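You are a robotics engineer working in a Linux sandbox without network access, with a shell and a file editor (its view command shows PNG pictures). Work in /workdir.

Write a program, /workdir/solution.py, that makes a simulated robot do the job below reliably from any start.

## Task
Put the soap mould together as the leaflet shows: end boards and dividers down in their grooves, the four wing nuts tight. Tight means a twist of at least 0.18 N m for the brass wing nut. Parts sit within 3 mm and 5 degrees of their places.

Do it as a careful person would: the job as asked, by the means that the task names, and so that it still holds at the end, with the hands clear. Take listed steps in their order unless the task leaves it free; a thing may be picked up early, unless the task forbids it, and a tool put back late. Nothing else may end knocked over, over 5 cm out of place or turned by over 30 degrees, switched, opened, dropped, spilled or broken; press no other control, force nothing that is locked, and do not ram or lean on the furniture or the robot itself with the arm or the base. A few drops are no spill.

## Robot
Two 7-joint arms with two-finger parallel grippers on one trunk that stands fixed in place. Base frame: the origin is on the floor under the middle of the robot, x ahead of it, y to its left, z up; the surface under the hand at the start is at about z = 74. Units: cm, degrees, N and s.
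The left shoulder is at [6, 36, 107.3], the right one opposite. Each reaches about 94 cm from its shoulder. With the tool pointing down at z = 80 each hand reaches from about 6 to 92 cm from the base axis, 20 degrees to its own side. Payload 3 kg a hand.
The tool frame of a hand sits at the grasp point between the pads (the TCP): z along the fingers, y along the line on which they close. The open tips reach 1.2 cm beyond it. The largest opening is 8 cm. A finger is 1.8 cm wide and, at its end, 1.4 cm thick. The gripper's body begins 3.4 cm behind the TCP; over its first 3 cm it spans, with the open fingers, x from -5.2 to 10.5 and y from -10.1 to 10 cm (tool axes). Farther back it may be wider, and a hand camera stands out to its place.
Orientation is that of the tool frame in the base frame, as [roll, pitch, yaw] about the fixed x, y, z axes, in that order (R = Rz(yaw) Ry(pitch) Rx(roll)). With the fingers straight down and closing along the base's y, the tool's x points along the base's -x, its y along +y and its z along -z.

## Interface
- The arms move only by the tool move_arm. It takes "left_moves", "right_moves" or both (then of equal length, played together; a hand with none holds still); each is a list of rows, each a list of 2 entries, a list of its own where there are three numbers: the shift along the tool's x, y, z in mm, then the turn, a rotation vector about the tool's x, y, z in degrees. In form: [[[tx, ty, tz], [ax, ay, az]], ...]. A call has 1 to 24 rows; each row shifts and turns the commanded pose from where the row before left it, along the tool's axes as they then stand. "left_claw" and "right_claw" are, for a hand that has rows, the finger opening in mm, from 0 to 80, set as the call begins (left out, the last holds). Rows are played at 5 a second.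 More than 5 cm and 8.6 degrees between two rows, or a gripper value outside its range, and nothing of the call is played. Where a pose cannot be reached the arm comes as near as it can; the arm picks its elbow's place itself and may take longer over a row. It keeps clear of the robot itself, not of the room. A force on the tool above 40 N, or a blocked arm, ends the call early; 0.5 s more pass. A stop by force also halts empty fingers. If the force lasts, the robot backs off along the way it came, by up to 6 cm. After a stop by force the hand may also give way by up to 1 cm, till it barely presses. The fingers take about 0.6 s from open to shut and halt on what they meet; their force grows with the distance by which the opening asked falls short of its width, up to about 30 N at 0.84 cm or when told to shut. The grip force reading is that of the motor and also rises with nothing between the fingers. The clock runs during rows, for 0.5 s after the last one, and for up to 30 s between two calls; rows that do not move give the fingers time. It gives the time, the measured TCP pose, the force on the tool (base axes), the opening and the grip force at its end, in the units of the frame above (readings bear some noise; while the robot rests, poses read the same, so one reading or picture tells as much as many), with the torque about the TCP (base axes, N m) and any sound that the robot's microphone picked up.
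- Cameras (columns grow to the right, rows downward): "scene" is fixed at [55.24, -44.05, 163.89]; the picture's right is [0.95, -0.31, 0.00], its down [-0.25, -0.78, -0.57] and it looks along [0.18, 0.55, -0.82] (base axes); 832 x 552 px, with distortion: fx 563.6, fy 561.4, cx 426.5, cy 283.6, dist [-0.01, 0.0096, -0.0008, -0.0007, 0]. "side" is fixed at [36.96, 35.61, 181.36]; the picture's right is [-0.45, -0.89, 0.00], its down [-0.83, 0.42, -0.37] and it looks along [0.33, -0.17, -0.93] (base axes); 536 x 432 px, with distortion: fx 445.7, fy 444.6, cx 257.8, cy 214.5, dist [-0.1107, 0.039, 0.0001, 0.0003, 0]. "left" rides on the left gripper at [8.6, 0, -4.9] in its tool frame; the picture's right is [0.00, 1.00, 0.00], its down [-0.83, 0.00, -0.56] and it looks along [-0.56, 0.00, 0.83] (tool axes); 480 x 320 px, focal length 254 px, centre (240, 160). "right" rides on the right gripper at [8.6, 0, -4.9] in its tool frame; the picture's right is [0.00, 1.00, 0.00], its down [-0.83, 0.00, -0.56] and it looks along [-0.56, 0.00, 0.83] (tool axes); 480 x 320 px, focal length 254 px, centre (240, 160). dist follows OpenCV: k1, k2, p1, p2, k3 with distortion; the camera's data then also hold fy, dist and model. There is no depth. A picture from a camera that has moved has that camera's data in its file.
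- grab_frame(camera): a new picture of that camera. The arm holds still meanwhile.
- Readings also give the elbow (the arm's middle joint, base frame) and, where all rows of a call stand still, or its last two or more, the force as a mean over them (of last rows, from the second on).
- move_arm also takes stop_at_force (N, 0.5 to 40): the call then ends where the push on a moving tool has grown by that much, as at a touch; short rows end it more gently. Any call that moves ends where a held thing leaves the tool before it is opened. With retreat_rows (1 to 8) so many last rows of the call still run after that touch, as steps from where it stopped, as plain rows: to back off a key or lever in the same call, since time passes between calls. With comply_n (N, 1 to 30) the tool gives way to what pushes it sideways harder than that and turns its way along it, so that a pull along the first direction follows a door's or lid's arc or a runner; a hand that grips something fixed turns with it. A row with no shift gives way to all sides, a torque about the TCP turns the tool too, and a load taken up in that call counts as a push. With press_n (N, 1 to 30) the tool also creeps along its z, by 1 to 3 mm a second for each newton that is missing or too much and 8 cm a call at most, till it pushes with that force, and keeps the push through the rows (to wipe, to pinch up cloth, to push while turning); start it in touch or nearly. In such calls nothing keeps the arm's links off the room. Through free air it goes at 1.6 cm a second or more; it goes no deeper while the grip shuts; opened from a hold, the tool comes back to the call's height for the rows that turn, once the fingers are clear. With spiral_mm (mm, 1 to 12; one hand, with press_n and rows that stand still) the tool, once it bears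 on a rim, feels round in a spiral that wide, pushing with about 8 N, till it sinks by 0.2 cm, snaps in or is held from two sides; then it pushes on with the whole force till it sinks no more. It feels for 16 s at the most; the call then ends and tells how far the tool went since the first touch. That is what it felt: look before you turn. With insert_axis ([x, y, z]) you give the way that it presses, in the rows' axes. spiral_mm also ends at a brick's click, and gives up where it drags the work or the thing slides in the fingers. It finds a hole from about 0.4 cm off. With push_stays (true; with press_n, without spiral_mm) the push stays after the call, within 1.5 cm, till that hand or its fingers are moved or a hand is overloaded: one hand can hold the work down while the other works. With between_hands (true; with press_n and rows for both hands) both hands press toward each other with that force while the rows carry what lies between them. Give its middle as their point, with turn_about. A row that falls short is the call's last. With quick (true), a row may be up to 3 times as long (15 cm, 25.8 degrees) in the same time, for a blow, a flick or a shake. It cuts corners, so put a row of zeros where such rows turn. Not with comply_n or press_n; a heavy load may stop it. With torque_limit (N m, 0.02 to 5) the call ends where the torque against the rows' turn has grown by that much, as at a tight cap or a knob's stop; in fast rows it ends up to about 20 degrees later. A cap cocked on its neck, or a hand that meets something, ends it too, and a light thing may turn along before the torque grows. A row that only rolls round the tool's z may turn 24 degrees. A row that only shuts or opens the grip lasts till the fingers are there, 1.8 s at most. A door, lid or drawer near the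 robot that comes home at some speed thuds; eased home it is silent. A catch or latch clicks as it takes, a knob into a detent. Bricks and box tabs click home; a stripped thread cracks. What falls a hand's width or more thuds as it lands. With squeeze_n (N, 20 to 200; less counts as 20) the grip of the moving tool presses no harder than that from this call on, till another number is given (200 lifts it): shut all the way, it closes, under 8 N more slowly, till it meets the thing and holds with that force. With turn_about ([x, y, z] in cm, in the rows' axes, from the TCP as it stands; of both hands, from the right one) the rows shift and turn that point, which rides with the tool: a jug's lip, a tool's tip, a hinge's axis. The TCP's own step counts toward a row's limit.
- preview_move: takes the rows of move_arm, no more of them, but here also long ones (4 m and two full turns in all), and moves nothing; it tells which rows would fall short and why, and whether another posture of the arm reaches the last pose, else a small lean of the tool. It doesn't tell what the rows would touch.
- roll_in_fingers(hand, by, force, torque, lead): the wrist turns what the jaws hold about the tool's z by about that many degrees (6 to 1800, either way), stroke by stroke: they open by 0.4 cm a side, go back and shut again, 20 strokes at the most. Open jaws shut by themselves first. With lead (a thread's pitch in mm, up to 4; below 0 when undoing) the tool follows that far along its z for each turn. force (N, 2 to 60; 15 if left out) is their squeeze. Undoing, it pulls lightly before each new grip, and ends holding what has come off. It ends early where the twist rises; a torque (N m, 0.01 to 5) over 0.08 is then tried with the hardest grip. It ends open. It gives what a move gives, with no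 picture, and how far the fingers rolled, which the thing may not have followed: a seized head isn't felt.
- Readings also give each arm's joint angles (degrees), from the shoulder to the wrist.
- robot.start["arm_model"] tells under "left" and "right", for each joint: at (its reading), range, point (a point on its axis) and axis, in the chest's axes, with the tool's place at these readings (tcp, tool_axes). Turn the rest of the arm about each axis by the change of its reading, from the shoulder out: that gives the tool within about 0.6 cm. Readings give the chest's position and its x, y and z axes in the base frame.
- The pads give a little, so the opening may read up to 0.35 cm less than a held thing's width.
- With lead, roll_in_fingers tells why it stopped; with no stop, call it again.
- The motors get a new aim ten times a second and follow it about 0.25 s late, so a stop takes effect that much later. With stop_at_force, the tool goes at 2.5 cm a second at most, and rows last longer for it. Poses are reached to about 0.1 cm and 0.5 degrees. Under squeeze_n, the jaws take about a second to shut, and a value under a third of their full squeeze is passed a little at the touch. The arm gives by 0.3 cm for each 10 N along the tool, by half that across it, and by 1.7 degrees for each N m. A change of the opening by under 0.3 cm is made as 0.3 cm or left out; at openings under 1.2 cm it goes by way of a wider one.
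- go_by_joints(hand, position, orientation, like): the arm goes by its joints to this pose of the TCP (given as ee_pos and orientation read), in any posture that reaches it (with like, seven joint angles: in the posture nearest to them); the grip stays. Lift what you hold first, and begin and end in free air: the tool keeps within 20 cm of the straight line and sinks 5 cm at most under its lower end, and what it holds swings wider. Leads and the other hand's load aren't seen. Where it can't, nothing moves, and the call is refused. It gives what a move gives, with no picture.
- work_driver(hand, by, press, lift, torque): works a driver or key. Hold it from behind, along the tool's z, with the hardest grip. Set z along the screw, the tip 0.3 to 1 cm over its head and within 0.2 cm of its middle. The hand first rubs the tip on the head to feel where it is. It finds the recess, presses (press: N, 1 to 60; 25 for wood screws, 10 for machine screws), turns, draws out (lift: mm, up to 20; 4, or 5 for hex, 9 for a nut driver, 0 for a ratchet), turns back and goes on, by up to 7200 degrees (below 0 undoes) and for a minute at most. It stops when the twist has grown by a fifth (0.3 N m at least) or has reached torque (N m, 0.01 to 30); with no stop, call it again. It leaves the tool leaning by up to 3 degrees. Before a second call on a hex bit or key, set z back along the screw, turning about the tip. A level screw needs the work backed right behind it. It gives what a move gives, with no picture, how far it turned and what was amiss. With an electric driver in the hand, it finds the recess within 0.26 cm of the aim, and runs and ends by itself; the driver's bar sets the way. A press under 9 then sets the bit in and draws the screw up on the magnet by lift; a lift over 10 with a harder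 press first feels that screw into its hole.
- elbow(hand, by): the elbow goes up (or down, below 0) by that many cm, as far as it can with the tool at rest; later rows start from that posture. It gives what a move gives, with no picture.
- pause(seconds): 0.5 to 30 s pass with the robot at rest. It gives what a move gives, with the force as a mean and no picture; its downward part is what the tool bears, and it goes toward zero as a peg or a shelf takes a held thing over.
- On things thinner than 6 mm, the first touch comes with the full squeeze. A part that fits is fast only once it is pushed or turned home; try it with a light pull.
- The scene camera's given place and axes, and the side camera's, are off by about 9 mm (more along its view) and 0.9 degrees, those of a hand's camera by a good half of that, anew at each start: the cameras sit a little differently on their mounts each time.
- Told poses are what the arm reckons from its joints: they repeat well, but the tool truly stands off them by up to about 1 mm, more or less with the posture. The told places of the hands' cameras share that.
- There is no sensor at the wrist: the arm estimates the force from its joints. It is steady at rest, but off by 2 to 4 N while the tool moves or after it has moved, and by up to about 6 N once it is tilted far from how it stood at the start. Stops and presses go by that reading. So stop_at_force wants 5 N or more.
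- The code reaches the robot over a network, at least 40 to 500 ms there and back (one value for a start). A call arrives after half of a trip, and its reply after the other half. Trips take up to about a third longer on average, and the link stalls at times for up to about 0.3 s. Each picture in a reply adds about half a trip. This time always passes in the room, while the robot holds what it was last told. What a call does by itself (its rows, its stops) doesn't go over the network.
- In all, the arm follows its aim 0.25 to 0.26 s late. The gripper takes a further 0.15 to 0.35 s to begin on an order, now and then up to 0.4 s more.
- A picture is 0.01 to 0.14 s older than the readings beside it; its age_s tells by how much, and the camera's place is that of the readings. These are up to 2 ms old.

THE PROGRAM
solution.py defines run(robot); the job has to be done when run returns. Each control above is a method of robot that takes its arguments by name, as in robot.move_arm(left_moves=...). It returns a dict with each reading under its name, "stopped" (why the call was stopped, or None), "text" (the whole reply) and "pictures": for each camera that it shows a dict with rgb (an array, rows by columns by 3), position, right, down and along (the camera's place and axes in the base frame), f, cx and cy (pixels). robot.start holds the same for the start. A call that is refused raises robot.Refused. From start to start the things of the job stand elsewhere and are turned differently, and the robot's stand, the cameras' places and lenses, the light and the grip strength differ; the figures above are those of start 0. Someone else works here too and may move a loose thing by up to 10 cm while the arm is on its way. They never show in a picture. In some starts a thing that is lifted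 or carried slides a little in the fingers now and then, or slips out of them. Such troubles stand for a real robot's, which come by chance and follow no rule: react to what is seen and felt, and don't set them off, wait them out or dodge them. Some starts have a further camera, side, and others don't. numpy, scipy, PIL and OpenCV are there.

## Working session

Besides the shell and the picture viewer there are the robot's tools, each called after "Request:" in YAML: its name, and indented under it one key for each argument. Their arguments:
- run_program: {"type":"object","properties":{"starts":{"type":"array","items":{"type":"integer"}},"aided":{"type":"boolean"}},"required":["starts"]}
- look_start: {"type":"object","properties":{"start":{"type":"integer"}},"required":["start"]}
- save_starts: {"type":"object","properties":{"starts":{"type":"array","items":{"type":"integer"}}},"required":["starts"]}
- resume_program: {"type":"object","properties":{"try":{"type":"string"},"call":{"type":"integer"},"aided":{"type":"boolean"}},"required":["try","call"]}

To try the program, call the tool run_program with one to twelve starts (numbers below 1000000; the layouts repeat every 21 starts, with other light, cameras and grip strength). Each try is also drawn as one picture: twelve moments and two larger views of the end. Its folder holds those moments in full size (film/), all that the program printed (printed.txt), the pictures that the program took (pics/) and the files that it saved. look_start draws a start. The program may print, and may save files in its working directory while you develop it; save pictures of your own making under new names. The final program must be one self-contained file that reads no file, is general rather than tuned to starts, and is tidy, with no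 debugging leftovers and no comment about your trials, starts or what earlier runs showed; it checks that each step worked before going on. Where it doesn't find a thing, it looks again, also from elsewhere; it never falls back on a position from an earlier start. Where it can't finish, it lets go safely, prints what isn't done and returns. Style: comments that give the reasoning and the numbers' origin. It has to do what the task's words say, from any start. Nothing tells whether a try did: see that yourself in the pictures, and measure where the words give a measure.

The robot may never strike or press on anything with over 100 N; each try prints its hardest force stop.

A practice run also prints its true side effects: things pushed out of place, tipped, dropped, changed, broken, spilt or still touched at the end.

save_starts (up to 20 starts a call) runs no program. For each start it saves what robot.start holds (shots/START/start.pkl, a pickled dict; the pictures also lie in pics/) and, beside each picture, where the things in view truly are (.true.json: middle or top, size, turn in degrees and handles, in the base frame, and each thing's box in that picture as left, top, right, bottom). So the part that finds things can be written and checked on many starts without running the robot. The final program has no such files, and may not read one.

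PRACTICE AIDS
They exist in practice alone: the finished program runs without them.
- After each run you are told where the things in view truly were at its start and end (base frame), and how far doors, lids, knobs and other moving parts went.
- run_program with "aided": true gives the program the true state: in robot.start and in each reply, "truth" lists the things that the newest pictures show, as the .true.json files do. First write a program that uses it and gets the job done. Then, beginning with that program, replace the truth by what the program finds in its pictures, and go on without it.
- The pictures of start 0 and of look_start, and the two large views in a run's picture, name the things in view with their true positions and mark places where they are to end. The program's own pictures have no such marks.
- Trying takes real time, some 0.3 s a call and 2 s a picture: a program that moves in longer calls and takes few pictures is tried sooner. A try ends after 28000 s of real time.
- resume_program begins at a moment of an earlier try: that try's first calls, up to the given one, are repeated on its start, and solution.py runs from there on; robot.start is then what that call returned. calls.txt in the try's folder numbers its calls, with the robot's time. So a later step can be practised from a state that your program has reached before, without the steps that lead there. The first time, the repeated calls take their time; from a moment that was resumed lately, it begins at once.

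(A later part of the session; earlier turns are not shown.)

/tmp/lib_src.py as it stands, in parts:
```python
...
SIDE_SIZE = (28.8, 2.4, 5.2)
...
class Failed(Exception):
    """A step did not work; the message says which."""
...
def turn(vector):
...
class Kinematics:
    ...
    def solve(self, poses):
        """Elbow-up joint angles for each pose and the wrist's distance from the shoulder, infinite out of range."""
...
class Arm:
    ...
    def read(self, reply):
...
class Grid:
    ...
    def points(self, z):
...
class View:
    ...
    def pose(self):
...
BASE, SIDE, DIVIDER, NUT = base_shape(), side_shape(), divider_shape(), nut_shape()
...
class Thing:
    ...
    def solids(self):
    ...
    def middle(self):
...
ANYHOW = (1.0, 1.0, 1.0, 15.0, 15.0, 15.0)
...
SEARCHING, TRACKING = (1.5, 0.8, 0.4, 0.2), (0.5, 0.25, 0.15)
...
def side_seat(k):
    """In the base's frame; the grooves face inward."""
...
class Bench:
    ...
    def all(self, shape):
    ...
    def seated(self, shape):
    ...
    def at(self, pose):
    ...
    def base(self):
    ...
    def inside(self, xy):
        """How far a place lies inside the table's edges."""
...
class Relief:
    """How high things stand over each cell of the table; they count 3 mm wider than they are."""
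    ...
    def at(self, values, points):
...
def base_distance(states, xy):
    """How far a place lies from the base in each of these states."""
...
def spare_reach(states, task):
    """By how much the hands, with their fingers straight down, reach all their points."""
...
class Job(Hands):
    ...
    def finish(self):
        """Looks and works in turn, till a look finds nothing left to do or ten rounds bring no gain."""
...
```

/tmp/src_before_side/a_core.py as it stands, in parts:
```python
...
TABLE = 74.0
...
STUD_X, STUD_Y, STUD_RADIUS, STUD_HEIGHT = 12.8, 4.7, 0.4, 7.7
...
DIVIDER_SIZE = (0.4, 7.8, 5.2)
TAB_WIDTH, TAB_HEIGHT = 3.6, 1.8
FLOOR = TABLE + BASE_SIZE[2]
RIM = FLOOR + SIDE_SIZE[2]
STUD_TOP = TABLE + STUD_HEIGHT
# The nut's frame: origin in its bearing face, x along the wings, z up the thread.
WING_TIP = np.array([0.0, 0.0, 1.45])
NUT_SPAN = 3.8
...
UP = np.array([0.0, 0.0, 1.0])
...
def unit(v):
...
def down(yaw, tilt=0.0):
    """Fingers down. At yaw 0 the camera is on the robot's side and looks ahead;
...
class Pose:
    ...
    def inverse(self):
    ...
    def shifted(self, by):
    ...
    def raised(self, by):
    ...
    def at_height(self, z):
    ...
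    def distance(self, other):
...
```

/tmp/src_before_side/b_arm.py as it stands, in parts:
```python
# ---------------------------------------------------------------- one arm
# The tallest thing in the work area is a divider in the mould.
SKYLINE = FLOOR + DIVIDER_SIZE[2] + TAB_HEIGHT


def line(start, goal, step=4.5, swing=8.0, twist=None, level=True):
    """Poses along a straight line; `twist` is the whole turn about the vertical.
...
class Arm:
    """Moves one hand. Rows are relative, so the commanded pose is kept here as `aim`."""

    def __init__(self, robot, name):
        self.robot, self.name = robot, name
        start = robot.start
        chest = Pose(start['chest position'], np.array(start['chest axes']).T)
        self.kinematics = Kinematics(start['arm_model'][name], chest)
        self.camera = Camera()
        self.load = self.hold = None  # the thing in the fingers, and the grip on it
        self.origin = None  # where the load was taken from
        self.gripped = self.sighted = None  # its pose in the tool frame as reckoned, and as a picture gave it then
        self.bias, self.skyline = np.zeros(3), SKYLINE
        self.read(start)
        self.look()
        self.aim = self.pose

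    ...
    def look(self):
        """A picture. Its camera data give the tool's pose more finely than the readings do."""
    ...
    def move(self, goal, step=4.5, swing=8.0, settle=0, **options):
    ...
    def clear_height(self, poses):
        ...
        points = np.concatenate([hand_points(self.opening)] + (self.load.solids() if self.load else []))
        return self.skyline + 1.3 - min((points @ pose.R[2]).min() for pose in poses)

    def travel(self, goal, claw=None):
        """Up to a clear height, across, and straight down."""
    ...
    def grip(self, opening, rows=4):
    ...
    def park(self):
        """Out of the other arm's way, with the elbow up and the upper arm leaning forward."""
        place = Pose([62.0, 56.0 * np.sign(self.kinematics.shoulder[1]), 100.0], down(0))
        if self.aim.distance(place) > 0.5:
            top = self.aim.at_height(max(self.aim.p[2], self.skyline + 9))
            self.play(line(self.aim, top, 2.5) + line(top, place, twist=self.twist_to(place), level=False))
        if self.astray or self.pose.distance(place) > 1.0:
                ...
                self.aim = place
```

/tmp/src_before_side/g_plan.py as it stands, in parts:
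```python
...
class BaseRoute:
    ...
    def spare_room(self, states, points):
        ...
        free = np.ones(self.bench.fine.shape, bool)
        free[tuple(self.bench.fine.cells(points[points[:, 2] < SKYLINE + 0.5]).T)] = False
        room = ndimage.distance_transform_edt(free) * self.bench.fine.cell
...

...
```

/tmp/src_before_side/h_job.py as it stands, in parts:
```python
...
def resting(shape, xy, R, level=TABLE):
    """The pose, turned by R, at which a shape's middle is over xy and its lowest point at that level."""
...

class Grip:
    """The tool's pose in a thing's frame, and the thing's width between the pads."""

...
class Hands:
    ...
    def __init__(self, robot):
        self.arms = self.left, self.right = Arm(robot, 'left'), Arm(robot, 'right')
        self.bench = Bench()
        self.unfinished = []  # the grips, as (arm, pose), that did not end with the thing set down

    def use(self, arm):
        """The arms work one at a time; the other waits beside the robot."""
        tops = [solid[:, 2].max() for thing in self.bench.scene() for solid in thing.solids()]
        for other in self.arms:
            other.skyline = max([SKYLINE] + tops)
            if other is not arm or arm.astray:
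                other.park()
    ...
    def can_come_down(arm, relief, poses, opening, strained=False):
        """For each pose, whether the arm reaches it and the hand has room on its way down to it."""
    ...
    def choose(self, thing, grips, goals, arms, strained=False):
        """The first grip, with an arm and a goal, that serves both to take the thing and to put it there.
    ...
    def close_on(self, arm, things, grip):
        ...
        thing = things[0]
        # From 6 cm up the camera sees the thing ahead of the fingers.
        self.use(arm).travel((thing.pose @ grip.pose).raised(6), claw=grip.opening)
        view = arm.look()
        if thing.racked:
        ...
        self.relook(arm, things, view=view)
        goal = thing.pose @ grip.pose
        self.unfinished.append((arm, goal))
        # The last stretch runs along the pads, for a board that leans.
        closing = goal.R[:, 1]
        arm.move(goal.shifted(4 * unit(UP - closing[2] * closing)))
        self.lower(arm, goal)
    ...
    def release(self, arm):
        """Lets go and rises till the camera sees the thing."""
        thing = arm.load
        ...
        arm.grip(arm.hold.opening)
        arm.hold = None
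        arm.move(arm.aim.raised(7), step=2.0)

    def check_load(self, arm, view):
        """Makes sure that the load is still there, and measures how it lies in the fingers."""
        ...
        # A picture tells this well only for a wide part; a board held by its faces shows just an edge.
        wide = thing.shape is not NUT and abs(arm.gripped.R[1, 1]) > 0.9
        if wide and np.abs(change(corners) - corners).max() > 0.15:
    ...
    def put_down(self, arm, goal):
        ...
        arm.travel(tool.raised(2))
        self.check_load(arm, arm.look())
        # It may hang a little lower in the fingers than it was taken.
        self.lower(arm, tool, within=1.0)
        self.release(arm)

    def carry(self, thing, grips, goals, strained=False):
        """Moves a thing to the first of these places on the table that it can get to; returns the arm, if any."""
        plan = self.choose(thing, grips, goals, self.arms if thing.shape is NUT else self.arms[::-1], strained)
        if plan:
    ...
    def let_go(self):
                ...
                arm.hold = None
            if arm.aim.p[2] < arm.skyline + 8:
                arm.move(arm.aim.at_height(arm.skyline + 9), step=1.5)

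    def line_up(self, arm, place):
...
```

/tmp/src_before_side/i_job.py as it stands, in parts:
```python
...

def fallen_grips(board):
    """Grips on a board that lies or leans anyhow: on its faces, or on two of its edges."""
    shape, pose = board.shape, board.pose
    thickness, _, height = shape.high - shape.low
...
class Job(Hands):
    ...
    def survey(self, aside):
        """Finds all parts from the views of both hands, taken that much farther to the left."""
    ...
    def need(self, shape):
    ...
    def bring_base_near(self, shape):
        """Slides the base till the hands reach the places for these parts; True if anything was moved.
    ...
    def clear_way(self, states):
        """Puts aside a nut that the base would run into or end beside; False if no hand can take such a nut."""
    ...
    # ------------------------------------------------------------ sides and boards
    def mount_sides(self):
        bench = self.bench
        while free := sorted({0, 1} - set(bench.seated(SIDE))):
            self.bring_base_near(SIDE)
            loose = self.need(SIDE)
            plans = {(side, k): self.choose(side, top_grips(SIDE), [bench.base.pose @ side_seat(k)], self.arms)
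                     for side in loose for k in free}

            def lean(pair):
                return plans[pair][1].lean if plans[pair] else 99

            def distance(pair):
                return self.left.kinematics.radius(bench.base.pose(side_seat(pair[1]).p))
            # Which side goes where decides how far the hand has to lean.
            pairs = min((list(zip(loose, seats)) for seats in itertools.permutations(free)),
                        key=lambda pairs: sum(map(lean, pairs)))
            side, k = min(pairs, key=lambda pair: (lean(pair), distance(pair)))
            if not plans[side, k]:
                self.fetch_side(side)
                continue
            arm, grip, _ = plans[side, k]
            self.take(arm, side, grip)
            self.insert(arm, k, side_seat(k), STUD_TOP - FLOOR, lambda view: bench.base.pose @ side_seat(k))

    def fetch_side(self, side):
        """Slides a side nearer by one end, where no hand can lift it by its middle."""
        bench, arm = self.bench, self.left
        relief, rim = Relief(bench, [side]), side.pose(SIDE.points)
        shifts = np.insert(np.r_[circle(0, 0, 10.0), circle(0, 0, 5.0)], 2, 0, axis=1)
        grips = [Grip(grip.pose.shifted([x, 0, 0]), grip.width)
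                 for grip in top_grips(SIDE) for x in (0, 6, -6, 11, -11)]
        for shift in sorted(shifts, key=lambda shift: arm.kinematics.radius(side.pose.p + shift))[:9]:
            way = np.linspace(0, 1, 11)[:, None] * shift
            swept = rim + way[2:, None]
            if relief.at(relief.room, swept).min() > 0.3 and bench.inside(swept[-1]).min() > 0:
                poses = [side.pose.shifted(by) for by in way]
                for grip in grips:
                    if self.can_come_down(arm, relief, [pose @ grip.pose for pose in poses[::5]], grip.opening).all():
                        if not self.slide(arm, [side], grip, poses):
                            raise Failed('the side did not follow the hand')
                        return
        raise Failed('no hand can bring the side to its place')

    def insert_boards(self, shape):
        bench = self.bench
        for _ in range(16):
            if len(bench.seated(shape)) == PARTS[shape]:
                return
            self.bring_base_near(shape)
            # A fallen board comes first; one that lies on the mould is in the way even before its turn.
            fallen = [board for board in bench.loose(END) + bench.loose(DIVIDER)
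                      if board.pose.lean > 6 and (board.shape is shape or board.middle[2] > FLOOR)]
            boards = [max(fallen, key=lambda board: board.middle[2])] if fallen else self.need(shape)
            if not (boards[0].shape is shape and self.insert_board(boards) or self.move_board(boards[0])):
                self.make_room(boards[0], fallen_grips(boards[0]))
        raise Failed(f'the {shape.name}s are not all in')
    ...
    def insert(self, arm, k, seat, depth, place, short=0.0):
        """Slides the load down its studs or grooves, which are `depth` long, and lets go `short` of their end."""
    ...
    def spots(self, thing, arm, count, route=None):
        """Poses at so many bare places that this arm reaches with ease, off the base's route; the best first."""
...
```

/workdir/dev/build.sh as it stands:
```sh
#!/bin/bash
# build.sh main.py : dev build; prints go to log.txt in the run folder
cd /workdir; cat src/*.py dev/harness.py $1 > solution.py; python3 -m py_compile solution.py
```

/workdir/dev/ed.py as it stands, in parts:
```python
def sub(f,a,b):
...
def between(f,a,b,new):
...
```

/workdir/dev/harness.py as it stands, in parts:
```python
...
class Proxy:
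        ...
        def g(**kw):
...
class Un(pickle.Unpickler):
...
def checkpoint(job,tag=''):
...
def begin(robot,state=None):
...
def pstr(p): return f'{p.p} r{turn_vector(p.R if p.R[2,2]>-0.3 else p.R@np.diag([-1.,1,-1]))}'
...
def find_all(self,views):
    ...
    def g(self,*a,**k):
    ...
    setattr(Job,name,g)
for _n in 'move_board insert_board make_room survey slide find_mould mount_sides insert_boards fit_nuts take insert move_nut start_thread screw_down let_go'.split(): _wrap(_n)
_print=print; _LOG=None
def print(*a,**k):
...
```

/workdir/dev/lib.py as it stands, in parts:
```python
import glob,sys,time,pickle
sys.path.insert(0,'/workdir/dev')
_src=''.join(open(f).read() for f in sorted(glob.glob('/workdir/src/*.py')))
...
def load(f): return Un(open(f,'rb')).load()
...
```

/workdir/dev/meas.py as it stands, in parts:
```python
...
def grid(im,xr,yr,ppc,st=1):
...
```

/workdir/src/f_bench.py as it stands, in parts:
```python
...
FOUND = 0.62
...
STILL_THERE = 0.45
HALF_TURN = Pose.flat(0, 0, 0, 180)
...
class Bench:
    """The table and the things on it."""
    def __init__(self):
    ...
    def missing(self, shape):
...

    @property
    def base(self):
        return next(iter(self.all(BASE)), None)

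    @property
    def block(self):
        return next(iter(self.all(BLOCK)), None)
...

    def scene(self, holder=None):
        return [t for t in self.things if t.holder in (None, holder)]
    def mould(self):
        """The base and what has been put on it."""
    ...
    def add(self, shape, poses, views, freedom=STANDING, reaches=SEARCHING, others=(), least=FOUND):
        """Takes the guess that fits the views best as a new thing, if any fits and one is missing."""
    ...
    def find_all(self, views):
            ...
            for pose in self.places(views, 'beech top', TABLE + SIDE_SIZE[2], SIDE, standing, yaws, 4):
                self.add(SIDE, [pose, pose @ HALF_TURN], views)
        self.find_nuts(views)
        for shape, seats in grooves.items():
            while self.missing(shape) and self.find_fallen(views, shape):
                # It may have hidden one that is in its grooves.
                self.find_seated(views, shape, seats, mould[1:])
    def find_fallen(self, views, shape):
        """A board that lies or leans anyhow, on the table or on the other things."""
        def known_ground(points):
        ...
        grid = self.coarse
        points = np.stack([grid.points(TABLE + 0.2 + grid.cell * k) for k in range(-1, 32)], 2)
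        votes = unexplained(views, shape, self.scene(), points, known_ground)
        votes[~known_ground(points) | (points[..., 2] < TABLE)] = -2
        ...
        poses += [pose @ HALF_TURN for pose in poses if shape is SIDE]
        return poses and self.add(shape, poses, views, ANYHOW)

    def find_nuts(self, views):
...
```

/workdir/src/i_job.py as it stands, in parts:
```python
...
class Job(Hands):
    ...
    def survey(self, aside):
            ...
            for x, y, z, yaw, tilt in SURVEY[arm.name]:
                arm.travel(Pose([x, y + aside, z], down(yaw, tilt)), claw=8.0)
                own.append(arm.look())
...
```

View /tmp/a.png

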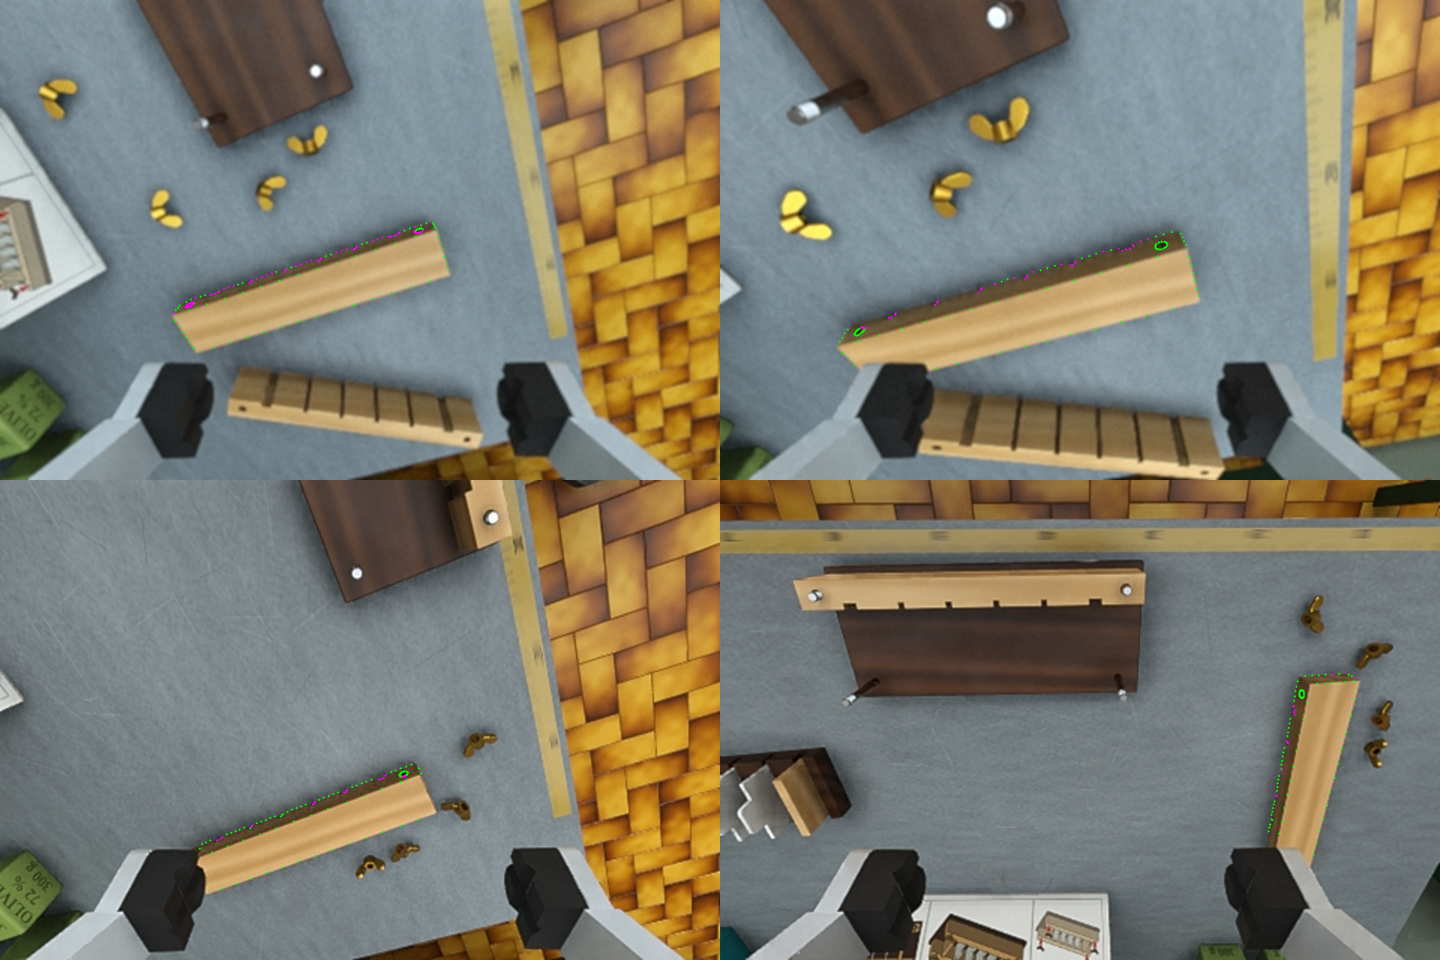

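```bash
cd /workdir; grep -n "skyline\|SKYLINE" src/*.py dev/*.py | grep -v "^dev/x[3-7]" ; python3 - <<'E'
import sys; sys.path.insert(0,'/workdir/dev')
from ed import *
# skyline lives on the bench
sub('b_arm.py',"""# The tallest thing in the work area is a divider in the mould.
SKYLINE = FLOOR + DIVIDER_SIZE[2] + TAB_HEIGHT


""","")
sub('a_core.py',"""STUD_TOP = TABLE + STUD_HEIGHT
""","""STUD_TOP = TABLE + STUD_HEIGHT
TAB_TOP = FLOOR + DIVIDER_SIZE[2] + TAB_HEIGHT
""")
sub('b_arm.py',"""    def __init__(self, robot, name):
        self.robot, self.name = robot, name
""","""    def __init__(self, robot, name, bench):
        self.robot, self.name, self.bench = robot, name, bench
""")
sub('b_arm.py',"self.bias, self.skyline = np.zeros(3), SKYLINE","self.bias = np.zeros(3)")
sub('b_arm.py',"return self.skyline + 1.3","return self.bench.skyline + 1.3")
sub('b_arm.py',"""        place = Pose([62.0, 56.0 * np.sign(self.kinematics.shoulder[1]), 100.0], down(0))
        if self.aim.distance(place) > 0.5:
            top = self.aim.at_height(max(self.aim.p[2], self.skyline + 9))
""","""        clear = self.bench.skyline + 9
        place = Pose([62.0, 56.0 * np.sign(self.kinematics.shoulder[1]), max(100.0, clear)], down(0))
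        if self.aim.distance(place) > 0.5:
            top = self.aim.at_height(max(self.aim.p[2], clear))
""")
sub('f_bench.py',"""    def scene(self, holder=None):""","""    @property
    def skyline(self):
        \"\"\"The top of the tallest thing in the work area, which as a rule is a divider in the mould.\"\"\"
        return max([TAB_TOP] + [solid[:, 2].max() for thing in self.scene() for solid in thing.solids()])

    def scene(self, holder=None):""")
sub('g_plan.py',"SKYLINE + 0.5","TAB_TOP + 0.5")
sub('h_job.py',"""        self.arms = self.left, self.right = Arm(robot, 'left'), Arm(robot, 'right')
        self.bench = Bench()
""","""        self.bench = Bench()
        self.arms = self.left, self.right = [Arm(robot, name, self.bench) for name in ('left', 'right')]
""")
sub('h_job.py',"""        tops = [solid[:, 2].max() for thing in self.bench.scene() for solid in thing.solids()]
        for other in self.arms:
            other.skyline = max([SKYLINE] + tops)
""","""        for other in self.arms:
""")
sub('h_job.py',"""            if arm.aim.p[2] < arm.skyline + 8:
                arm.move(arm.aim.at_height(arm.skyline + 9), step=1.5)
""","""            if arm.aim.p[2] < self.bench.skyline + 8:
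                arm.move(arm.aim.at_height(self.bench.skyline + 9), step=1.5)
""")
sub('i_job.py',"Pose([x, y + aside, z], down(yaw, tilt))","Pose([x, y + aside, max(z, self.bench.skyline + 6)], down(yaw, tilt))")
# the way out
sub('h_job.py',"""class Grip:
""","""def way_out(thing, tool):
    \"\"\"A hand leaves a thing upward; a side that stands on its end, back along the fingers.\"\"\"
    return -tool.R[:, 2] if thing.shape is SIDE and abs(thing.pose.R[2, 0]) > 0.9 else UP


class Grip:
""")
sub('h_job.py',"""        # From 6 cm up the camera sees the thing ahead of the fingers.
        self.use(arm).travel((thing.pose @ grip.pose).raised(6), claw=grip.opening)
""","""        goal = thing.pose @ grip.pose
        out = way_out(thing, goal)
        # From 6 cm off the camera sees the thing ahead of the fingers.
        self.use(arm).travel(goal.shifted(6 * out), claw=grip.opening)
""")
sub('h_job.py',"goal.shifted(4 * unit(UP - closing[2] * closing))","goal.shifted(4 * unit(out - out @ closing * closing))")
sub('h_job.py',"""        \"\"\"Lets go and rises till""","""        \"\"\"Lets go and backs off till""")
sub('h_job.py',"""        arm.hold = None
        arm.move(arm.aim.raised(7), step=2.0)
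""","""        arm.hold = None
        arm.move(arm.aim.shifted(7 * way_out(thing, arm.aim)), step=2.0)
""")
sub('h_job.py',"wide = thing.shape is not NUT and abs(arm.gripped.R[1, 1]) > 0.9","wide = thing.shape is SIDE or thing.shape is not NUT and abs(arm.gripped.R[1, 1]) > 0.9")
sub('h_job.py',"""        self.check_load(arm, arm.look())
        # It may hang""","""        self.check_load(arm, arm.look())
        if arm.load.shape is SIDE:
            # On its end it topples from 5 degrees of lean, so it is set right and pressed down lightly.
            tool = (goal @ arm.load.pose.inverse()).raised(-0.15)
            arm.move(tool.raised(2))
        # It may hang""")
# finder
sub('f_bench.py',"""                self.add(SIDE, [pose, pose @ HALF_TURN], views)
        self.find_nuts(views)
""","""                self.add(SIDE, [pose, pose @ HALF_TURN], views)
        while self.missing(SIDE) and self.find_fallen(views, SIDE):
            pass
        self.find_nuts(views)
""")
sub('f_bench.py','"""A board that lies or leans anyhow, on','"""A side or board that lies or leans anyhow, on')
sub('f_bench.py',"""        points = np.stack([grid.points(TABLE + 0.2 + grid.cell * k) for k in range(-1, 32)], 2)
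""","""        points = np.stack([grid.points(TABLE + z) for z in np.arange(-0.3, 30 if shape is SIDE else 16, grid.cell)], 2)
""")
sub('f_bench.py',"""        return poses and self.add(shape, poses, views, ANYHOW)
""","""        # Grooves that face the table lie in the dark, and a third of the side's edges with them.
        return poses and self.add(shape, poses, views, ANYHOW, least=STILL_THERE if shape is SIDE else FOUND)
""")
E
grep -n "def move_board" -A22 src/i_job.py | head -5
```

```text
src/b_arm.py:5:SKYLINE = FLOOR + DIVIDER_SIZE[2] + TAB_HEIGHT
src/b_arm.py:36:        self.bias, self.skyline = np.zeros(3), SKYLINE
src/b_arm.py:111:        return self.skyline + 1.3 - min((points @ pose.R[2]).min() for pose in poses)
src/b_arm.py:152:            top = self.aim.at_height(max(self.aim.p[2], self.skyline + 9))
src/g_plan.py:102:        free[tuple(self.bench.fine.cells(points[points[:, 2] < SKYLINE + 0.5]).T)] = False
src/h_job.py:52:            other.skyline = max([SKYLINE] + tops)
src/h_job.py:224:            if arm.aim.p[2] < arm.skyline + 8:
src/h_job.py:225:                arm.move(arm.aim.at_height(arm.skyline + 9), step=1.5)
dev/x8.py:4:    for a in job.arms: a.skyline=SKYLINE
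297:    def move_board(self, board):
298-        """Sets a board on the bare table, better placed for the next grip; False if no hand can."""
299-        grips = fallen_grips(board)
300-        places = [place for hand in self.arms[::-1] for place in self.spots(board, hand, 30)]
301-        # An end board is stood upright, or first on its short edge. A divider is too thin to stand safely.
```

```bash
cd /workdir; python3 - <<'E'
import sys; sys.path.insert(0,'/workdir/dev')
from ed import *
sub('i_job.py',"""def fallen_grips(board):
    \"\"\"Grips on a board that lies or leans anyhow: on its faces, or on two of its edges.\"\"\"
""","""def side_grips(side):
    \"\"\"Grips near the middle of a side that lies or stands anyhow, from its top or from a flank.\"\"\"
    _, width, height = SIDE_SIZE
    faces = (0, height, width), (90, width, height), (270, width, height)
    # At greater tilts the hand's body would meet the side.
    grips = [Grip(Pose(SIDE.middle, turn([roll, 0, 0])) @ Pose([x, 0, depth / 2 - 0.7], down(flip, tilt)), across, 0.7)
             for x in (0, 2.5, -2.5, 5, -5) for tilt in (0, 30, 20, -20) for flip in (0, 180)
             for roll, depth, across in faces]
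    return [grip for grip in grips if np.linalg.norm((side.pose @ grip.pose).tool_lean) < 72]


def board_grips(board):
    \"\"\"Grips on a board that lies or leans anyhow: on its faces, or on two of its edges.\"\"\"
""")
s=open('src/i_job.py').read().replace('fallen_grips(','board_grips('); open('src/i_job.py','w').write(s)
between('i_job.py',"    def mount_sides(self):","            arm, grip, _ = plans[side, k]",'''    def mount_sides(self):
        bench = self.bench
        for _ in range(16):
            if len(bench.seated(SIDE)) == 2:
                return
            # One that has fallen over, or on to something, is first stood on the table again.
            fallen = [side for side in bench.loose(SIDE) if side.pose.lean > 6 or side.pose.p[2] > TABLE + 1]
            if fallen:
                self.right_side(fallen[0])
                continue
            self.bring_base_near(SIDE)
            # The nearer seat is filled first, and the side nearer to the base is taken first.
            free = sorted({0, 1} - set(bench.seated(SIDE)), key=lambda k: -spare_reach(bench.state, self.side_task(k)))
            loose = sorted(self.need(SIDE), key=lambda side: base_distance(bench.state, side.middle))
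            plans = {(side, k): self.choose(side, top_grips(SIDE), [bench.base.pose @ side_seat(k)], self.arms)
                     for side in loose for k in free}

            def lean(pair):
                return plans[pair][1].lean if plans[pair] else 99
            # Which side goes where decides how far the hand has to lean.
            pairings = [list(zip(sides, free)) for sides in itertools.permutations(loose)]
            side, k = min(min(pairings, key=lambda pairs: sum(map(lean, pairs))), key=lean)
            if not plans[side, k]:
                self.fetch_side(side, top_grips(SIDE))
                continue
''')
sub('i_job.py',"""lambda view: bench.base.pose @ side_seat(k))

    def fetch_side(self, side):
        \"\"\"Slides a side nearer by one end, where no hand can lift it by its middle.\"\"\"
""","""lambda view: bench.base.pose @ side_seat(k))
        raise Failed('the sides are not both on')

    def right_side(self, side):
        \"\"\"Takes a fallen side one step nearer to standing upright on the table.

        Near the table the hand cannot roll it about its length. So from a flank it is
        stood on its end, where the fingers can go round to its top.
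        \"\"\"
        bench, grips, relief = self.bench, side_grips(side), Relief(self.bench, [side])
        places = [place for hand in self.arms for place in self.spots(side, hand, 100)]
        upright = [place.raised(TABLE) for place in places]
        upright = [goal for goal in upright if relief.at(relief.room, goal(SIDE.points)).min() > 2
                   and bench.inside(goal(SIDE.points)).min() > 2]
        arm = self.carry(side, [grip for grip in grips if grip.lean < 35], upright)
        for angle, regrip in ((90, 0), (-90, 180)) if not arm and abs(side.pose.R[2, 0]) < 0.9 else ():
            rest = resting(SIDE, np.zeros(2), turn([0, angle, 0]))
            goals, regrip = [place @ rest for place in places], Pose([0, 0, SIDE_SIZE[2] - 0.7], down(regrip, 30))
            able = [self.can_come_down(hand, relief, [goal @ regrip for goal in goals], 4.0) for hand in self.arms]
            turning = [grip for grip in grips if np.linalg.norm((rest @ grip.pose).tool_lean) < 72]
            if arm := self.carry(side, turning, list(itertools.compress(goals, np.any(able, 0)))):
                break
        if arm:
            # Which face has the grooves may only show now.
            bench.things.remove(side)
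            if not bench.add(SIDE, [side.pose, side.pose @ HALF_TURN], [arm.look()], reaches=TRACKING):
                raise Failed('the side did not stay as it was set down')
        elif not self.clear_way(np.array([[*side.middle[:2], side.pose.yaw]])):
            self.fetch_side(side, grips)

    def fetch_side(self, side, grips):
        \"\"\"Slides a side nearer by one end, where no hand can lift it by its middle.\"\"\"
""")
sub('i_job.py',"""        grips = [Grip(grip.pose.shifted([x, 0, 0]), grip.width)
                 for grip in top_grips(SIDE) for x in (0, 6, -6, 11, -11)]
""","""        grips = [Grip(grip.pose.shifted([x - grip.pose.p[0], 0, 0]), grip.width)
                 for grip in grips for x in (0, 6, -6, 11, -11)]
""")
sub('i_job.py',"key=lambda k: -spare_reach(bench.state, self.side_task(k)))","key=lambda k: -spare_reach(bench.state, [(self.left, side_seat(k).p)]))")
sub('i_job.py',"""            free = sorted({0, 1} - set(bench.seated(SIDE)), key=lambda k:""","""            free = sorted({0, 1} - set(bench.seated(SIDE)),
                          key=lambda k:""")
sub('h_job.py',"self.arms if thing.shape is NUT else self.arms[::-1]","self.arms if thing.shape in (NUT, SIDE) else self.arms[::-1]")
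E
sed -i "s/'move_board insert_board/'right_side fetch_side move_board insert_board/" dev/harness.py
cat > dev/x8.py <<'E'
def run(robot):
    job=begin(robot,'/workdir/runs/050_start1017/state_179.pkl')
    job.unfinished=[]
    for a in job.arms: a.bench=job.bench
    try: job.survey(0); job.mount_sides(); checkpoint(job)
    except Exception: print(traceback.format_exc()[-700:])
E
cat > /tmp/t1.py <<'E'
import io,contextlib
class D2(Dry):
    def take(s,arm,thing,grip): print('take',arm.name,pstr(grip.pose),grip.width,'lean',(thing.pose@grip.pose).tool_lean); s.th=thing; s.g=grip; arm.look=lambda:None
    def put_down(s,arm,goal): print('put',pstr(goal),'lean',(goal@s.g.pose).tool_lean, arm.kinematics.solve([goal@s.g.pose])); s.th.pose=goal
for r,n in (('1015',93),('1017',219),('1015',187)):
    views,b=load(f'/workdir/runs/050_start{r}/survey_{n}.pkl')
    with contextlib.redirect_stdout(io.StringIO()): b.find_all(views)
    j=D2(b); b.add=lambda shape,poses,*a,**k:b.things.append(j.th) or True
    side=[x for x in b.loose(SIDE) if x.pose.lean>6][0]; print(r,side.middle)
    for _ in range(2):
        t0=time.time(); j.right_side(side); print(round(time.time()-t0,1))
E
dev/py < /tmp/t1.py
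```

```text
1015 [77.213 39.579 75.161]
take left [-0.     0.82   1.085] r[ 51.3   -51.3    78.995] 3.8 lean [ 0.  0. -0.]
put [60.153  1.076 75.022] r[65.844  5.434  8.367] lean [ 0.  0. -0.] (array([[ 31.931,  43.502,   0.   , 105.143,   0.006,  31.356, -48.63 ]]), array([55.906]))Traceback (most recent call last):
  File "/tmp/_t10891.py", line 12, in <module>
    t0=time.time(); j.right_side(side); print(round(time.time()-t0,1))
                    ~~~~~~~~~~~~^^^^^^
  File "/tmp/lib_src.py", line 1923, in right_side
    elif not self.clear_way(np.array([[*side.middle[:2], side.pose.yaw]])):
             ~~~~~~~~~~~~~~^^^^^^^^^^^^^^^^^^^^^^^^^^^^^^^^^^^^^^^^^^^^^^^
  File "/tmp/lib_src.py", line 1839, in clear_way
    if (distances.min() < 3.0 or distances[-1] < 6.0) and self.move_nut(nut, states):
                                                          ~~~~~~~~~~~~~^^^^^^^^^^^^^
  File "/tmp/lib_src.py", line 2078, in move_nut
    self.bench.find_nuts([arm.look()])
    ~~~~~~~~~~~~~~~~~~~~^^^^^^^^^^^^^^
  File "/tmp/lib_src.py", line 1209, in find_nuts
    for pose in guesses() if self.missing(NUT) else ():
                ^^^^^^^^^^^^^^^^^^^^^^^^^^^^^^^^^^^^^^
  File "/tmp/lib_src.py", line 1207, in guesses
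    yield from self.places(views, 'brass', TABLE + 0.6, NUT, lying_nut, np.arange(0, 360, 12), 8)
               ~~~~~~~~~~~^^^^^^^^^^^^^^^^^^^^^^^^^^^^^^^^^^^^^^^^^^^^^^^^^^^^^^^^^^^^^^^^^^^^^^^
  File "/tmp/lib_src.py", line 1059, in places
    seen = evidence(views, material, z, grid, self.scene())
  File "/tmp/lib_src.py", line 736, in evidence
    image = np.ascontiguousarray(view.materials[..., [channel, -1]])
                                 ^^^^^^^^^^^^^^
AttributeError: 'NoneType' object has no attribute 'materials'
```

```bash
cd /workdir; sed -i 's/((90, 0), (-90, 180)) if not arm/((90, 180), (-90, 0)) if not arm/' src/i_job.py; dev/py < /tmp/t1.py 2>&1 | cut -c1-250 | tail -30
```

```text
1015 [77.213 39.579 75.161]
take left [ 2.5   -0.5    2.601] r[-89.002  15.694 -15.694] 5.2 lean [ 0.137 20.143 -0.   ]
put [63.3   31.747 88.4  ] r[-90.729  52.382  90.729] lean [-35.     60.622   0.   ] (array([[  -7.98 ,   66.694,    0.   ,   52.71 ,   25.902,  126.226, -156.109]]), array([70.115]))
1.3
take left [0.    0.    4.501] r[-46.587   0.    173.867] 2.4 lean [-51.962 -30.      0.   ]
put [62. 34. 74.] r[ 0.  0. 60.] lean [ 25.981 -15.      0.   ] (array([[  4.236,  30.747,   0.   , 123.866, -68.765,  28.895, -53.05 ]]), array([47.87]))
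0.3
1017 [80.775 42.081 75.215]
take left [ 5.    -0.5    2.601] r[-89.002  15.694 -15.694] 5.2 lean [-1.717 19.949  0.   ]
put [63.3   29.747 88.4  ] r[-90.729  52.382  90.729] lean [-35.     60.622   0.   ] (array([[  -6.395,   68.869,    0.   ,   52.526,   26.942,  123.835, -155.695]]), array([70.14]))
1.6
take left [0.    0.    4.501] r[-46.587   0.    173.867] 2.4 lean [-51.962 -30.      0.   ]
put [72. 32. 74.] r[ 0.  0. 30.] lean [ 15.    -25.981   0.   ] (array([[  1.094,  40.874,   0.   , 108.026, -72.648,  15.705, -80.393]]), array([54.758]))
0.3
1015 [77.209 39.591 75.155]
take left [2.5   0.5   2.601] r[89.002 15.694 15.694] 5.2 lean [ 0.598 20.134 -0.   ]
put [59.747 40.7   88.4  ] r[-23.513  87.752  23.513] lean [-60.622 -35.      0.   ] (array([[ -23.368,   29.596,    0.   ,  123.396,   86.417,   69.27 , -151.169]]), array([48.087]))
1.3
take left [0.    0.    4.501] r[-46.587   0.    173.867] 2.4 lean [-30.     51.962   0.   ]
put [72. 34. 74.] r[ 0.  0. 30.] lean [ 15.    -25.981   0.   ] (array([[ -1.006,  40.835,   0.   , 108.21 , -73.809,  14.626, -81.055]]), array([54.684]))
0.3
```

```bash
cd /workdir; python3 - <<'E'
import sys; sys.path.insert(0,'/workdir/dev')
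from ed import *
between('i_job.py',"    def right_side(self, side):","    def fetch_side(self, side, grips):",'''    def right_side(self, side):
        """Takes a fallen side one step nearer to standing upright on the table."""
        bench, grips, relief = self.bench, side_grips(side), Relief(self.bench, [side])
        places = [place for hand in self.arms for place in self.spots(side, hand, 100)]
        upright = [place.raised(TABLE) for place in places]
        upright = [goal for goal in upright if relief.at(relief.room, goal(SIDE.points)).min() > 2
                   and bench.inside(goal(SIDE.points)).min() > 2]
        arm = self.carry(side, [grip for grip in grips if grip.lean < 35], upright) or self.up_end(side, places)
        if arm:
            # Which face has the grooves may only show now.
            bench.things.remove(side)
            if not bench.add(SIDE, [side.pose, side.pose @ HALF_TURN], [arm.look()], reaches=TRACKING):
                raise Failed('the side did not stay as it was set down')
        elif not self.clear_way(np.array([[*side.middle[:2], side.pose.yaw]])):
            self.fetch_side(side, grips)

    def up_end(self, side, places):
        """Near the table a hand cannot roll a side about its length. On its end, the fingers can go round it."""
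        relief, ways = Relief(self.bench, [side]), []
        for angle, yaw in (90, 180), (-90, 0):
            rest = resting(SIDE, np.zeros(2), turn([0, angle, 0]))
            # The next grip is on its top; the hand comes to it from over its upper end.
            then = rest @ Pose([0, 0, SIDE_SIZE[2]], down(yaw, 30))
            able = [np.all([self.can_come_down(hand, relief, [place @ then.raised(rise) for place in places], 4.0)
                            for rise in (0, 14)], 0) for hand in self.arms]
            ways.append((rest, [place @ rest for place in itertools.compress(places, np.any(able, 0))]))
        for grip, (rest, goals) in itertools.product(side_grips(side), ways if not on_end(side) else ()):
            if np.linalg.norm((rest @ grip.pose).tool_lean) < 72 and (arm := self.carry(side, [grip], goals)):
                return arm
        return None

''')
sub('h_job.py',"""def way_out(thing, tool):
    \"\"\"A hand leaves a thing upward; a side that stands on its end, back along the fingers.\"\"\"
    return -tool.R[:, 2] if thing.shape is SIDE and abs(thing.pose.R[2, 0]) > 0.9 else UP
""","""def on_end(thing):
    return thing.shape is SIDE and abs(thing.pose.R[2, 0]) > 0.9


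def way_out(thing, tool):
    \"\"\"A hand leaves a thing upward; a side that stands on its end, back along the fingers.\"\"\"
    return -tool.R[:, 2] if on_end(thing) else UP
""")
E
dev/py < /tmp/t1.py 2>&1 | cut -c1-250 | tail -30
```

```text
1015 [77.213 39.579 75.161]
take left [ 2.5   -0.5    2.601] r[-89.002  15.694 -15.694] 5.2 lean [ 0.137 20.143 -0.   ]
put [63.3   31.747 88.4  ] r[-90.729  52.382  90.729] lean [-35.     60.622   0.   ] (array([[  -7.98 ,   66.694,    0.   ,   52.71 ,   25.902,  126.226, -156.109]]), array([70.115]))
4.4
take left [0.    0.    4.501] r[-46.587   0.    173.867] 2.4 lean [-51.962 -30.      0.   ]
put [62. 34. 74.] r[ 0.  0. 60.] lean [ 25.981 -15.      0.   ] (array([[  4.236,  30.747,   0.   , 123.866, -68.765,  28.895, -53.05 ]]), array([47.87]))
0.3
1017 [80.775 42.081 75.215]
take left [ 0.    -0.5    2.601] r[  20.525 -116.403 -116.403] 5.2 lean [  1.044 -19.956   0.   ]
put [57.747 28.7   88.4  ] r[-110.402  -29.582 -110.402] lean [-60.622 -35.      0.   ] (array([[  -9.433,   20.257,    0.   ,  134.47 ,   99.846,   63.246, -153.413]]), array([42.76]))
5.1
take left [0.    0.    4.501] r[ 0. 30.  0.] 2.4 lean [-30.     51.962   0.   ]
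put [72. 32. 74.] r[0. 0. 0.] lean [ 0. 30. -0.] (array([[ 3.001, 63.104,  0.   , 58.966,  1.505, 87.897,  2.552]]), array([69.137]))
0.3
1015 [77.209 39.591 75.155]
take left [-2.5    0.5    2.601] r[ -20.525 -116.403  116.403] 5.2 lean [  0.474 -19.866   0.   ]
put [61.3   39.747 88.4  ] r[-46.724 -80.928 -46.724] lean [-35.     60.622   0.   ] (array([[ -14.014,   65.38 ,    0.   ,   54.658,   19.084,  127.647, -162.468]]), array([69.832]))
4.6
take left [0.    0.    4.501] r[ 0. 30.  0.] 2.4 lean [-51.962 -30.      0.   ]
put [72. 34. 74.] r[ 0.  0. 30.] lean [-15.     25.981   0.   ] (array([[-2.187, 59.065,  0.   , 67.034, 13.659, 81.204, 22.432]]), array([67.576]))
0.3
```

```bash
cd /workdir; dev/build.sh dev/x8.py
```

```text
(no output)
```

Request:
resume_program:
  try: "runs/050_start1017"
  call: 179

```text
start 1017: the program ran to its end; ended at 413 s after 45 calls; force stops 0; side effects: none; picture: runs/055_start1017/film.png
truly, at the start (base frame, cm): mould base middle [81.7, 8.4, 77.8], turned -176.0 degrees; mould side middle [80.9, 36.8, 76.6], turned -2.0 degrees; mould side middle [71.4, 43.8, 76.6], turned 2.0 degrees; end board middle [79.8, -18.1, 77.4], turned -84.0 degrees; mould divider middle [80.2, -22.1, 78.3], turned -84.0 degrees; mould divider middle [80.6, -26.1, 78.3], turned -84.0 degrees; mould divider middle [81.0, -30.1, 78.3], turned -84.0 degrees; mould divider middle [81.4, -34.0, 78.3], turned -84.0 degrees; end board middle [81.8, -38.0, 77.4], turned -84.0 degrees; brass wing nut middle [67.8, -4.8, 74.6], turned 46.0 degrees; brass wing nut middle [84.0, 22.7, 74.6], turned 100.0 degrees; brass wing nut middle [71.4, 49.3, 74.6], turned -167.0 degrees; brass wing nut middle [61.2, 21.5, 74.6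], turned -76.0 degrees; slotted block middle [80.8, -28.1, 75.2], turned -84.0 degrees
truly, at the end (base frame, cm): mould base middle [61.3, 5.3, 77.8], turned -89.0 degrees; mould side middle [78.9, 33.6, 75.2], turned 0.0 degrees; mould side middle [56.5, 5.2, 78.4], turned -89.0 degrees; end board middle [79.8, -18.1, 77.4], turned -84.0 degrees; mould divider middle [80.2, -22.1, 78.3], turned -84.0 degrees; mould divider middle [80.6, -26.1, 78.3], turned -84.0 degrees; mould divider middle [81.0, -30.1, 78.3], turned -84.0 degrees; mould divider middle [81.4, -34.0, 78.3], turned -84.0 degrees; end board middle [81.8, -38.0, 77.4], turned -84.0 degrees; brass wing nut middle [63.9, 45.6, 74.6], turned 129.0 degrees; brass wing nut middle [75.7, 49.5, 75.0], turned 7.0 degrees; brass wing nut middle [71.4, 49.3, 74.6], turned -167.0 degrees; brass wing nut middle [59.9, 38.2, 74.6], turned -164.0 degrees; curing soap middle [116.0, 37.0, 77.3], turned -88.0 degrees; curing soap middle [117.0, 47.0, 77.3], turned -97.0 degrees; curing soap middle [116.0, 57.0, 77.3], turned -86.0 degrees
ip], goals)):
                                                                     ~~~~~~~~~~^^^^^^^^^^^^^^^^^^^^^
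  File "solution.py", line 1591, in carry
    self.take(plan[0], thing, plan[1])
    ~~~~~~~~~^^^^^^^^^^^^^^^^^^^^^^^^^
  File "solution.py", line 2312, in g
    return f(self,*a,**k)
  File "solution.py", line 1527, in take
    self.close_on(arm, [thing], grip)
    ~~~~~~~~~~~~~^^^^^^^^^^^^^^^^^^^^
  File "solution.py", line 1512, in close_on
    self.relook(arm, things, view=view)
    ~~~~~~~~~~~^^^^^^^^^^^^^^^^^^^^^^^^
  File "solution.py", line 1494, in relook
    raise Failed(f'the {things[0].shape.name} is not where it was')
<run_path>.Failed: the side is not where it was
 (224)
```

```bash
cd /workdir; tail -45 runs/055_start1017/log.txt | cut -c1-260 | head -32; ls runs/055_start1017/fit*
```

```text
208 t364.2 l travel<survey n11 p[ 68.04  34.   101.98] e[ 0.04 -0.   -0.02] F[ 0.   0.  -1.1] Tz-0.09 o8.0 q[-42,12,45,121,-28,34,-137]
210 t366.1 l travel<survey n1 p[ 68.04  34.   101.97] e[ 0.04 -0.   -0.03] F[ 0.1  0.  -0.6] Tz-0.1 o8.0 q[-42,12,45,121,-28,34,-137]
212 t367.7 l travel<survey n4 p[66.07 25.99 91.95] e[ 0.07 -0.01 -0.05] F[ 0.5 -0.5 -0.4] Tz-0.1 o8.0 q[-31,25,42,119,-35,38,-125]
214 t371.8 l travel<survey n16 p[66.09 26.   92.03] e[0.09 0.   0.03] F[ 0.  -0.8 -1.3] Tz-0.13 o8.0 q[-15,23,26,113,-14,46,-26]
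216 t375.8 l travel<survey n16 p[68.09 24.03 91.96] e[ 0.09  0.03 -0.04] F[ 0.5  0.8 -0.3] Tz-0.1 o8.0 q[3,25,8,108,-5,47,84]
218 t377.4 l travel<survey n4 p[ 68.05  24.01 103.07] e[0.05 0.01 0.07] F[ 0.7 -0.9 -0.8] Tz-0.12 o8.0 q[-2,18,11,101,7,64,76]
  base [61.28  5.21 73.99] [0.94 0.61 0.94]
  add side [56.56  5.23 78.41] [0.95]
  add slotted block [ 80.84 -28.06  75.18] [0.99]
  add end board [ 81.76 -38.    77.36] [0.95]
  add divider [ 81.37 -34.02  78.27] [0.97]
  add divider [ 80.97 -30.04  78.27] [0.93]
  add divider [ 80.57 -26.05  78.27] [0.94]
  add divider [ 80.17 -22.07  78.27] [0.93]
  add end board [ 79.81 -18.09  77.36] [0.99]
  add side [79.6  41.2  76.64] [0.14 0.12]
  add side [80.77 42.08 75.23] [0.64 0.64 0.72 0.63 0.72 0.56 0.63 0.64 0.72 0.72 0.64 0.56 0.64 0.63 0.56 0.71]
  add wing nut [59.88 38.22 74.59] [0.97 0.82 0.8  0.47 0.48]
  add wing nut [63.87 45.62 74.6 ] [0.96 0.77 0.76 0.41 0.44]
  add wing nut [71.43 49.37 74.59] [0.99 0.82 0.83 0.42 0.44]
  add wing nut [75.69 49.59 75.13] [0.5  0.49 0.5  0.42 0.92]
survey 219 took 20.1 [('base', None, [61.3, 5.3, 77.9]), ('side', 1, [56.6, 5.2, 78.4]), ('slotted block', None, [80.8, -28.1, 75.2]), ('end board', None, [81.8, -38.0, 77.4]), ('divider', None, [81.4, -34.0, 78.3]), ('divider', None, [81.0, -30.0, 78.3]), ('d
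== mount_sides 219 t=377.4 []
== right_side 219 t=377.4 ['side']
== take 219 t=377.4 ['left', 'side']
221 t410.0 l travel<close_on n33 p[80.82 42.09 86.62] e[ 0.06  0.01 -0.02] F[ 1.5 -0.5 -1.8] Tz-0.07 o6.6 q[-34,49,34,92,-44,31,-155]
223 t412.8 l travel<close_on n3 p[80.85 42.1  81.8 ] e[0.09 0.02 0.07] F[ 0.  -0.6 -0.8] Tz0.06 o6.6 q[-10,48,5,93,-8,20,-176]
    fit side  share 0.00 [80.59 44.68 75.22] r[  -4.3   124.9  -125.66] d[0. 0. 0.] [0. 0. 0.]
ip], goals)):
                                                                     ~~~~~~~~~~^^^^^^^^^^^^^^^^^^^^^
  File "solution.py", line 1591, in carry
    self.take(plan[0], thing, plan[1])
runs/055_start1017/fit_0224.jpg
```

View /workdir/runs/055_start1017/fit_0224.jpg

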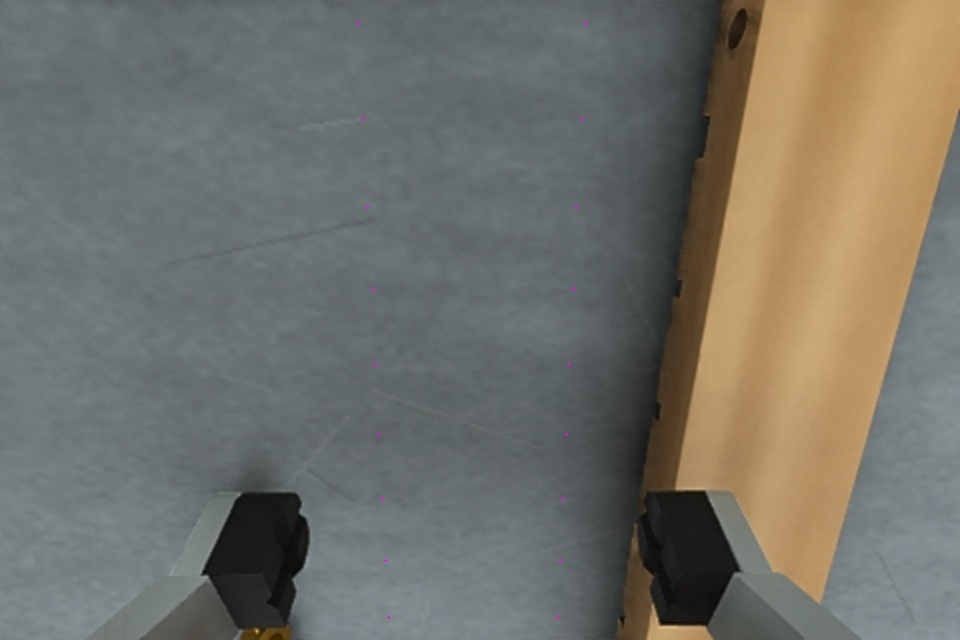

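```bash
cd /workdir; cat > dev/x8.py <<'E'
class Stop(Exception): pass
def run(robot):
    job=begin(robot,'/workdir/runs/050_start1017/state_179.pkl')
    job.unfinished=[]
    for a in job.arms: a.bench=job.bench
    def stop(*a): raise Stop
    job.insert_boards=stop
    try: job.finish()
    except Stop: print('[sides on]')
    except Exception: print(traceback.format_exc()[-700:])
E
sed -i "s/    job.insert_boards=stop/    Job.insert_boards=stop/" dev/x8.py; dev/build.sh dev/x8.py
```

```text
(no output)
```

Request:
resume_program:
  try: "runs/050_start1017"
  call: 179

```text
start 1017: the program ran to its end; ended at 630 s after 172 calls; force stops 0; side effects: none; picture: runs/056_start1017/film.png
truly, at the start (base frame, cm): mould base middle [81.7, 8.4, 77.8], turned -176.0 degrees; mould side middle [80.9, 36.8, 76.6], turned -2.0 degrees; mould side middle [71.4, 43.8, 76.6], turned 2.0 degrees; end board middle [79.8, -18.1, 77.4], turned -84.0 degrees; mould divider middle [80.2, -22.1, 78.3], turned -84.0 degrees; mould divider middle [80.6, -26.1, 78.3], turned -84.0 degrees; mould divider middle [81.0, -30.1, 78.3], turned -84.0 degrees; mould divider middle [81.4, -34.0, 78.3], turned -84.0 degrees; end board middle [81.8, -38.0, 77.4], turned -84.0 degrees; brass wing nut middle [67.8, -4.8, 74.6], turned 46.0 degrees; brass wing nut middle [84.0, 22.7, 74.6], turned 100.0 degrees; brass wing nut middle [71.4, 49.3, 74.6], turned -167.0 degrees; brass wing nut middle [61.2, 21.5, 74.6], turned -76.0 degrees; slotted block middle [80.8, -28.1, 75.2], turned -84.0 degrees
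truly, at the end (base frame, cm): mould base middle [61.3, 5.3, 77.8], turned -89.0 degrees; mould side middle [66.0, 5.4, 78.4], turned 91.0 degrees; mould side middle [56.5, 5.2, 78.4], turned -89.0 degrees; end board middle [79.8, -18.1, 77.4], turned -84.0 degrees; mould divider middle [80.2, -22.1, 78.3], turned -84.0 degrees; mould divider middle [80.6, -26.1, 78.3], turned -84.0 degrees; mould divider middle [81.0, -30.1, 78.3], turned -84.0 degrees; mould divider middle [81.4, -34.0, 78.3], turned -84.0 degrees; end board middle [81.8, -38.0, 77.4], turned -84.0 degrees; brass wing nut middle [63.9, 45.6, 74.6], turned 129.0 degrees; brass wing nut middle [75.7, 49.5, 75.0], turned 7.0 degrees; brass wing nut middle [71.4, 49.3, 74.6], turned -167.0 degrees; brass wing nut middle [59.9, 38.2, 74.6], turned -164.0 degrees; slotted block middle [80.8, -28.1, 75.2], turned -84.0 degrees; leaflet middle [110.1, -2.8, 87.3], turned -90.0 degrees
Looking again: the side is not where it was. (224)
Looking again: the side did not stay as it was set down. (285)
[sides on] (351)
```

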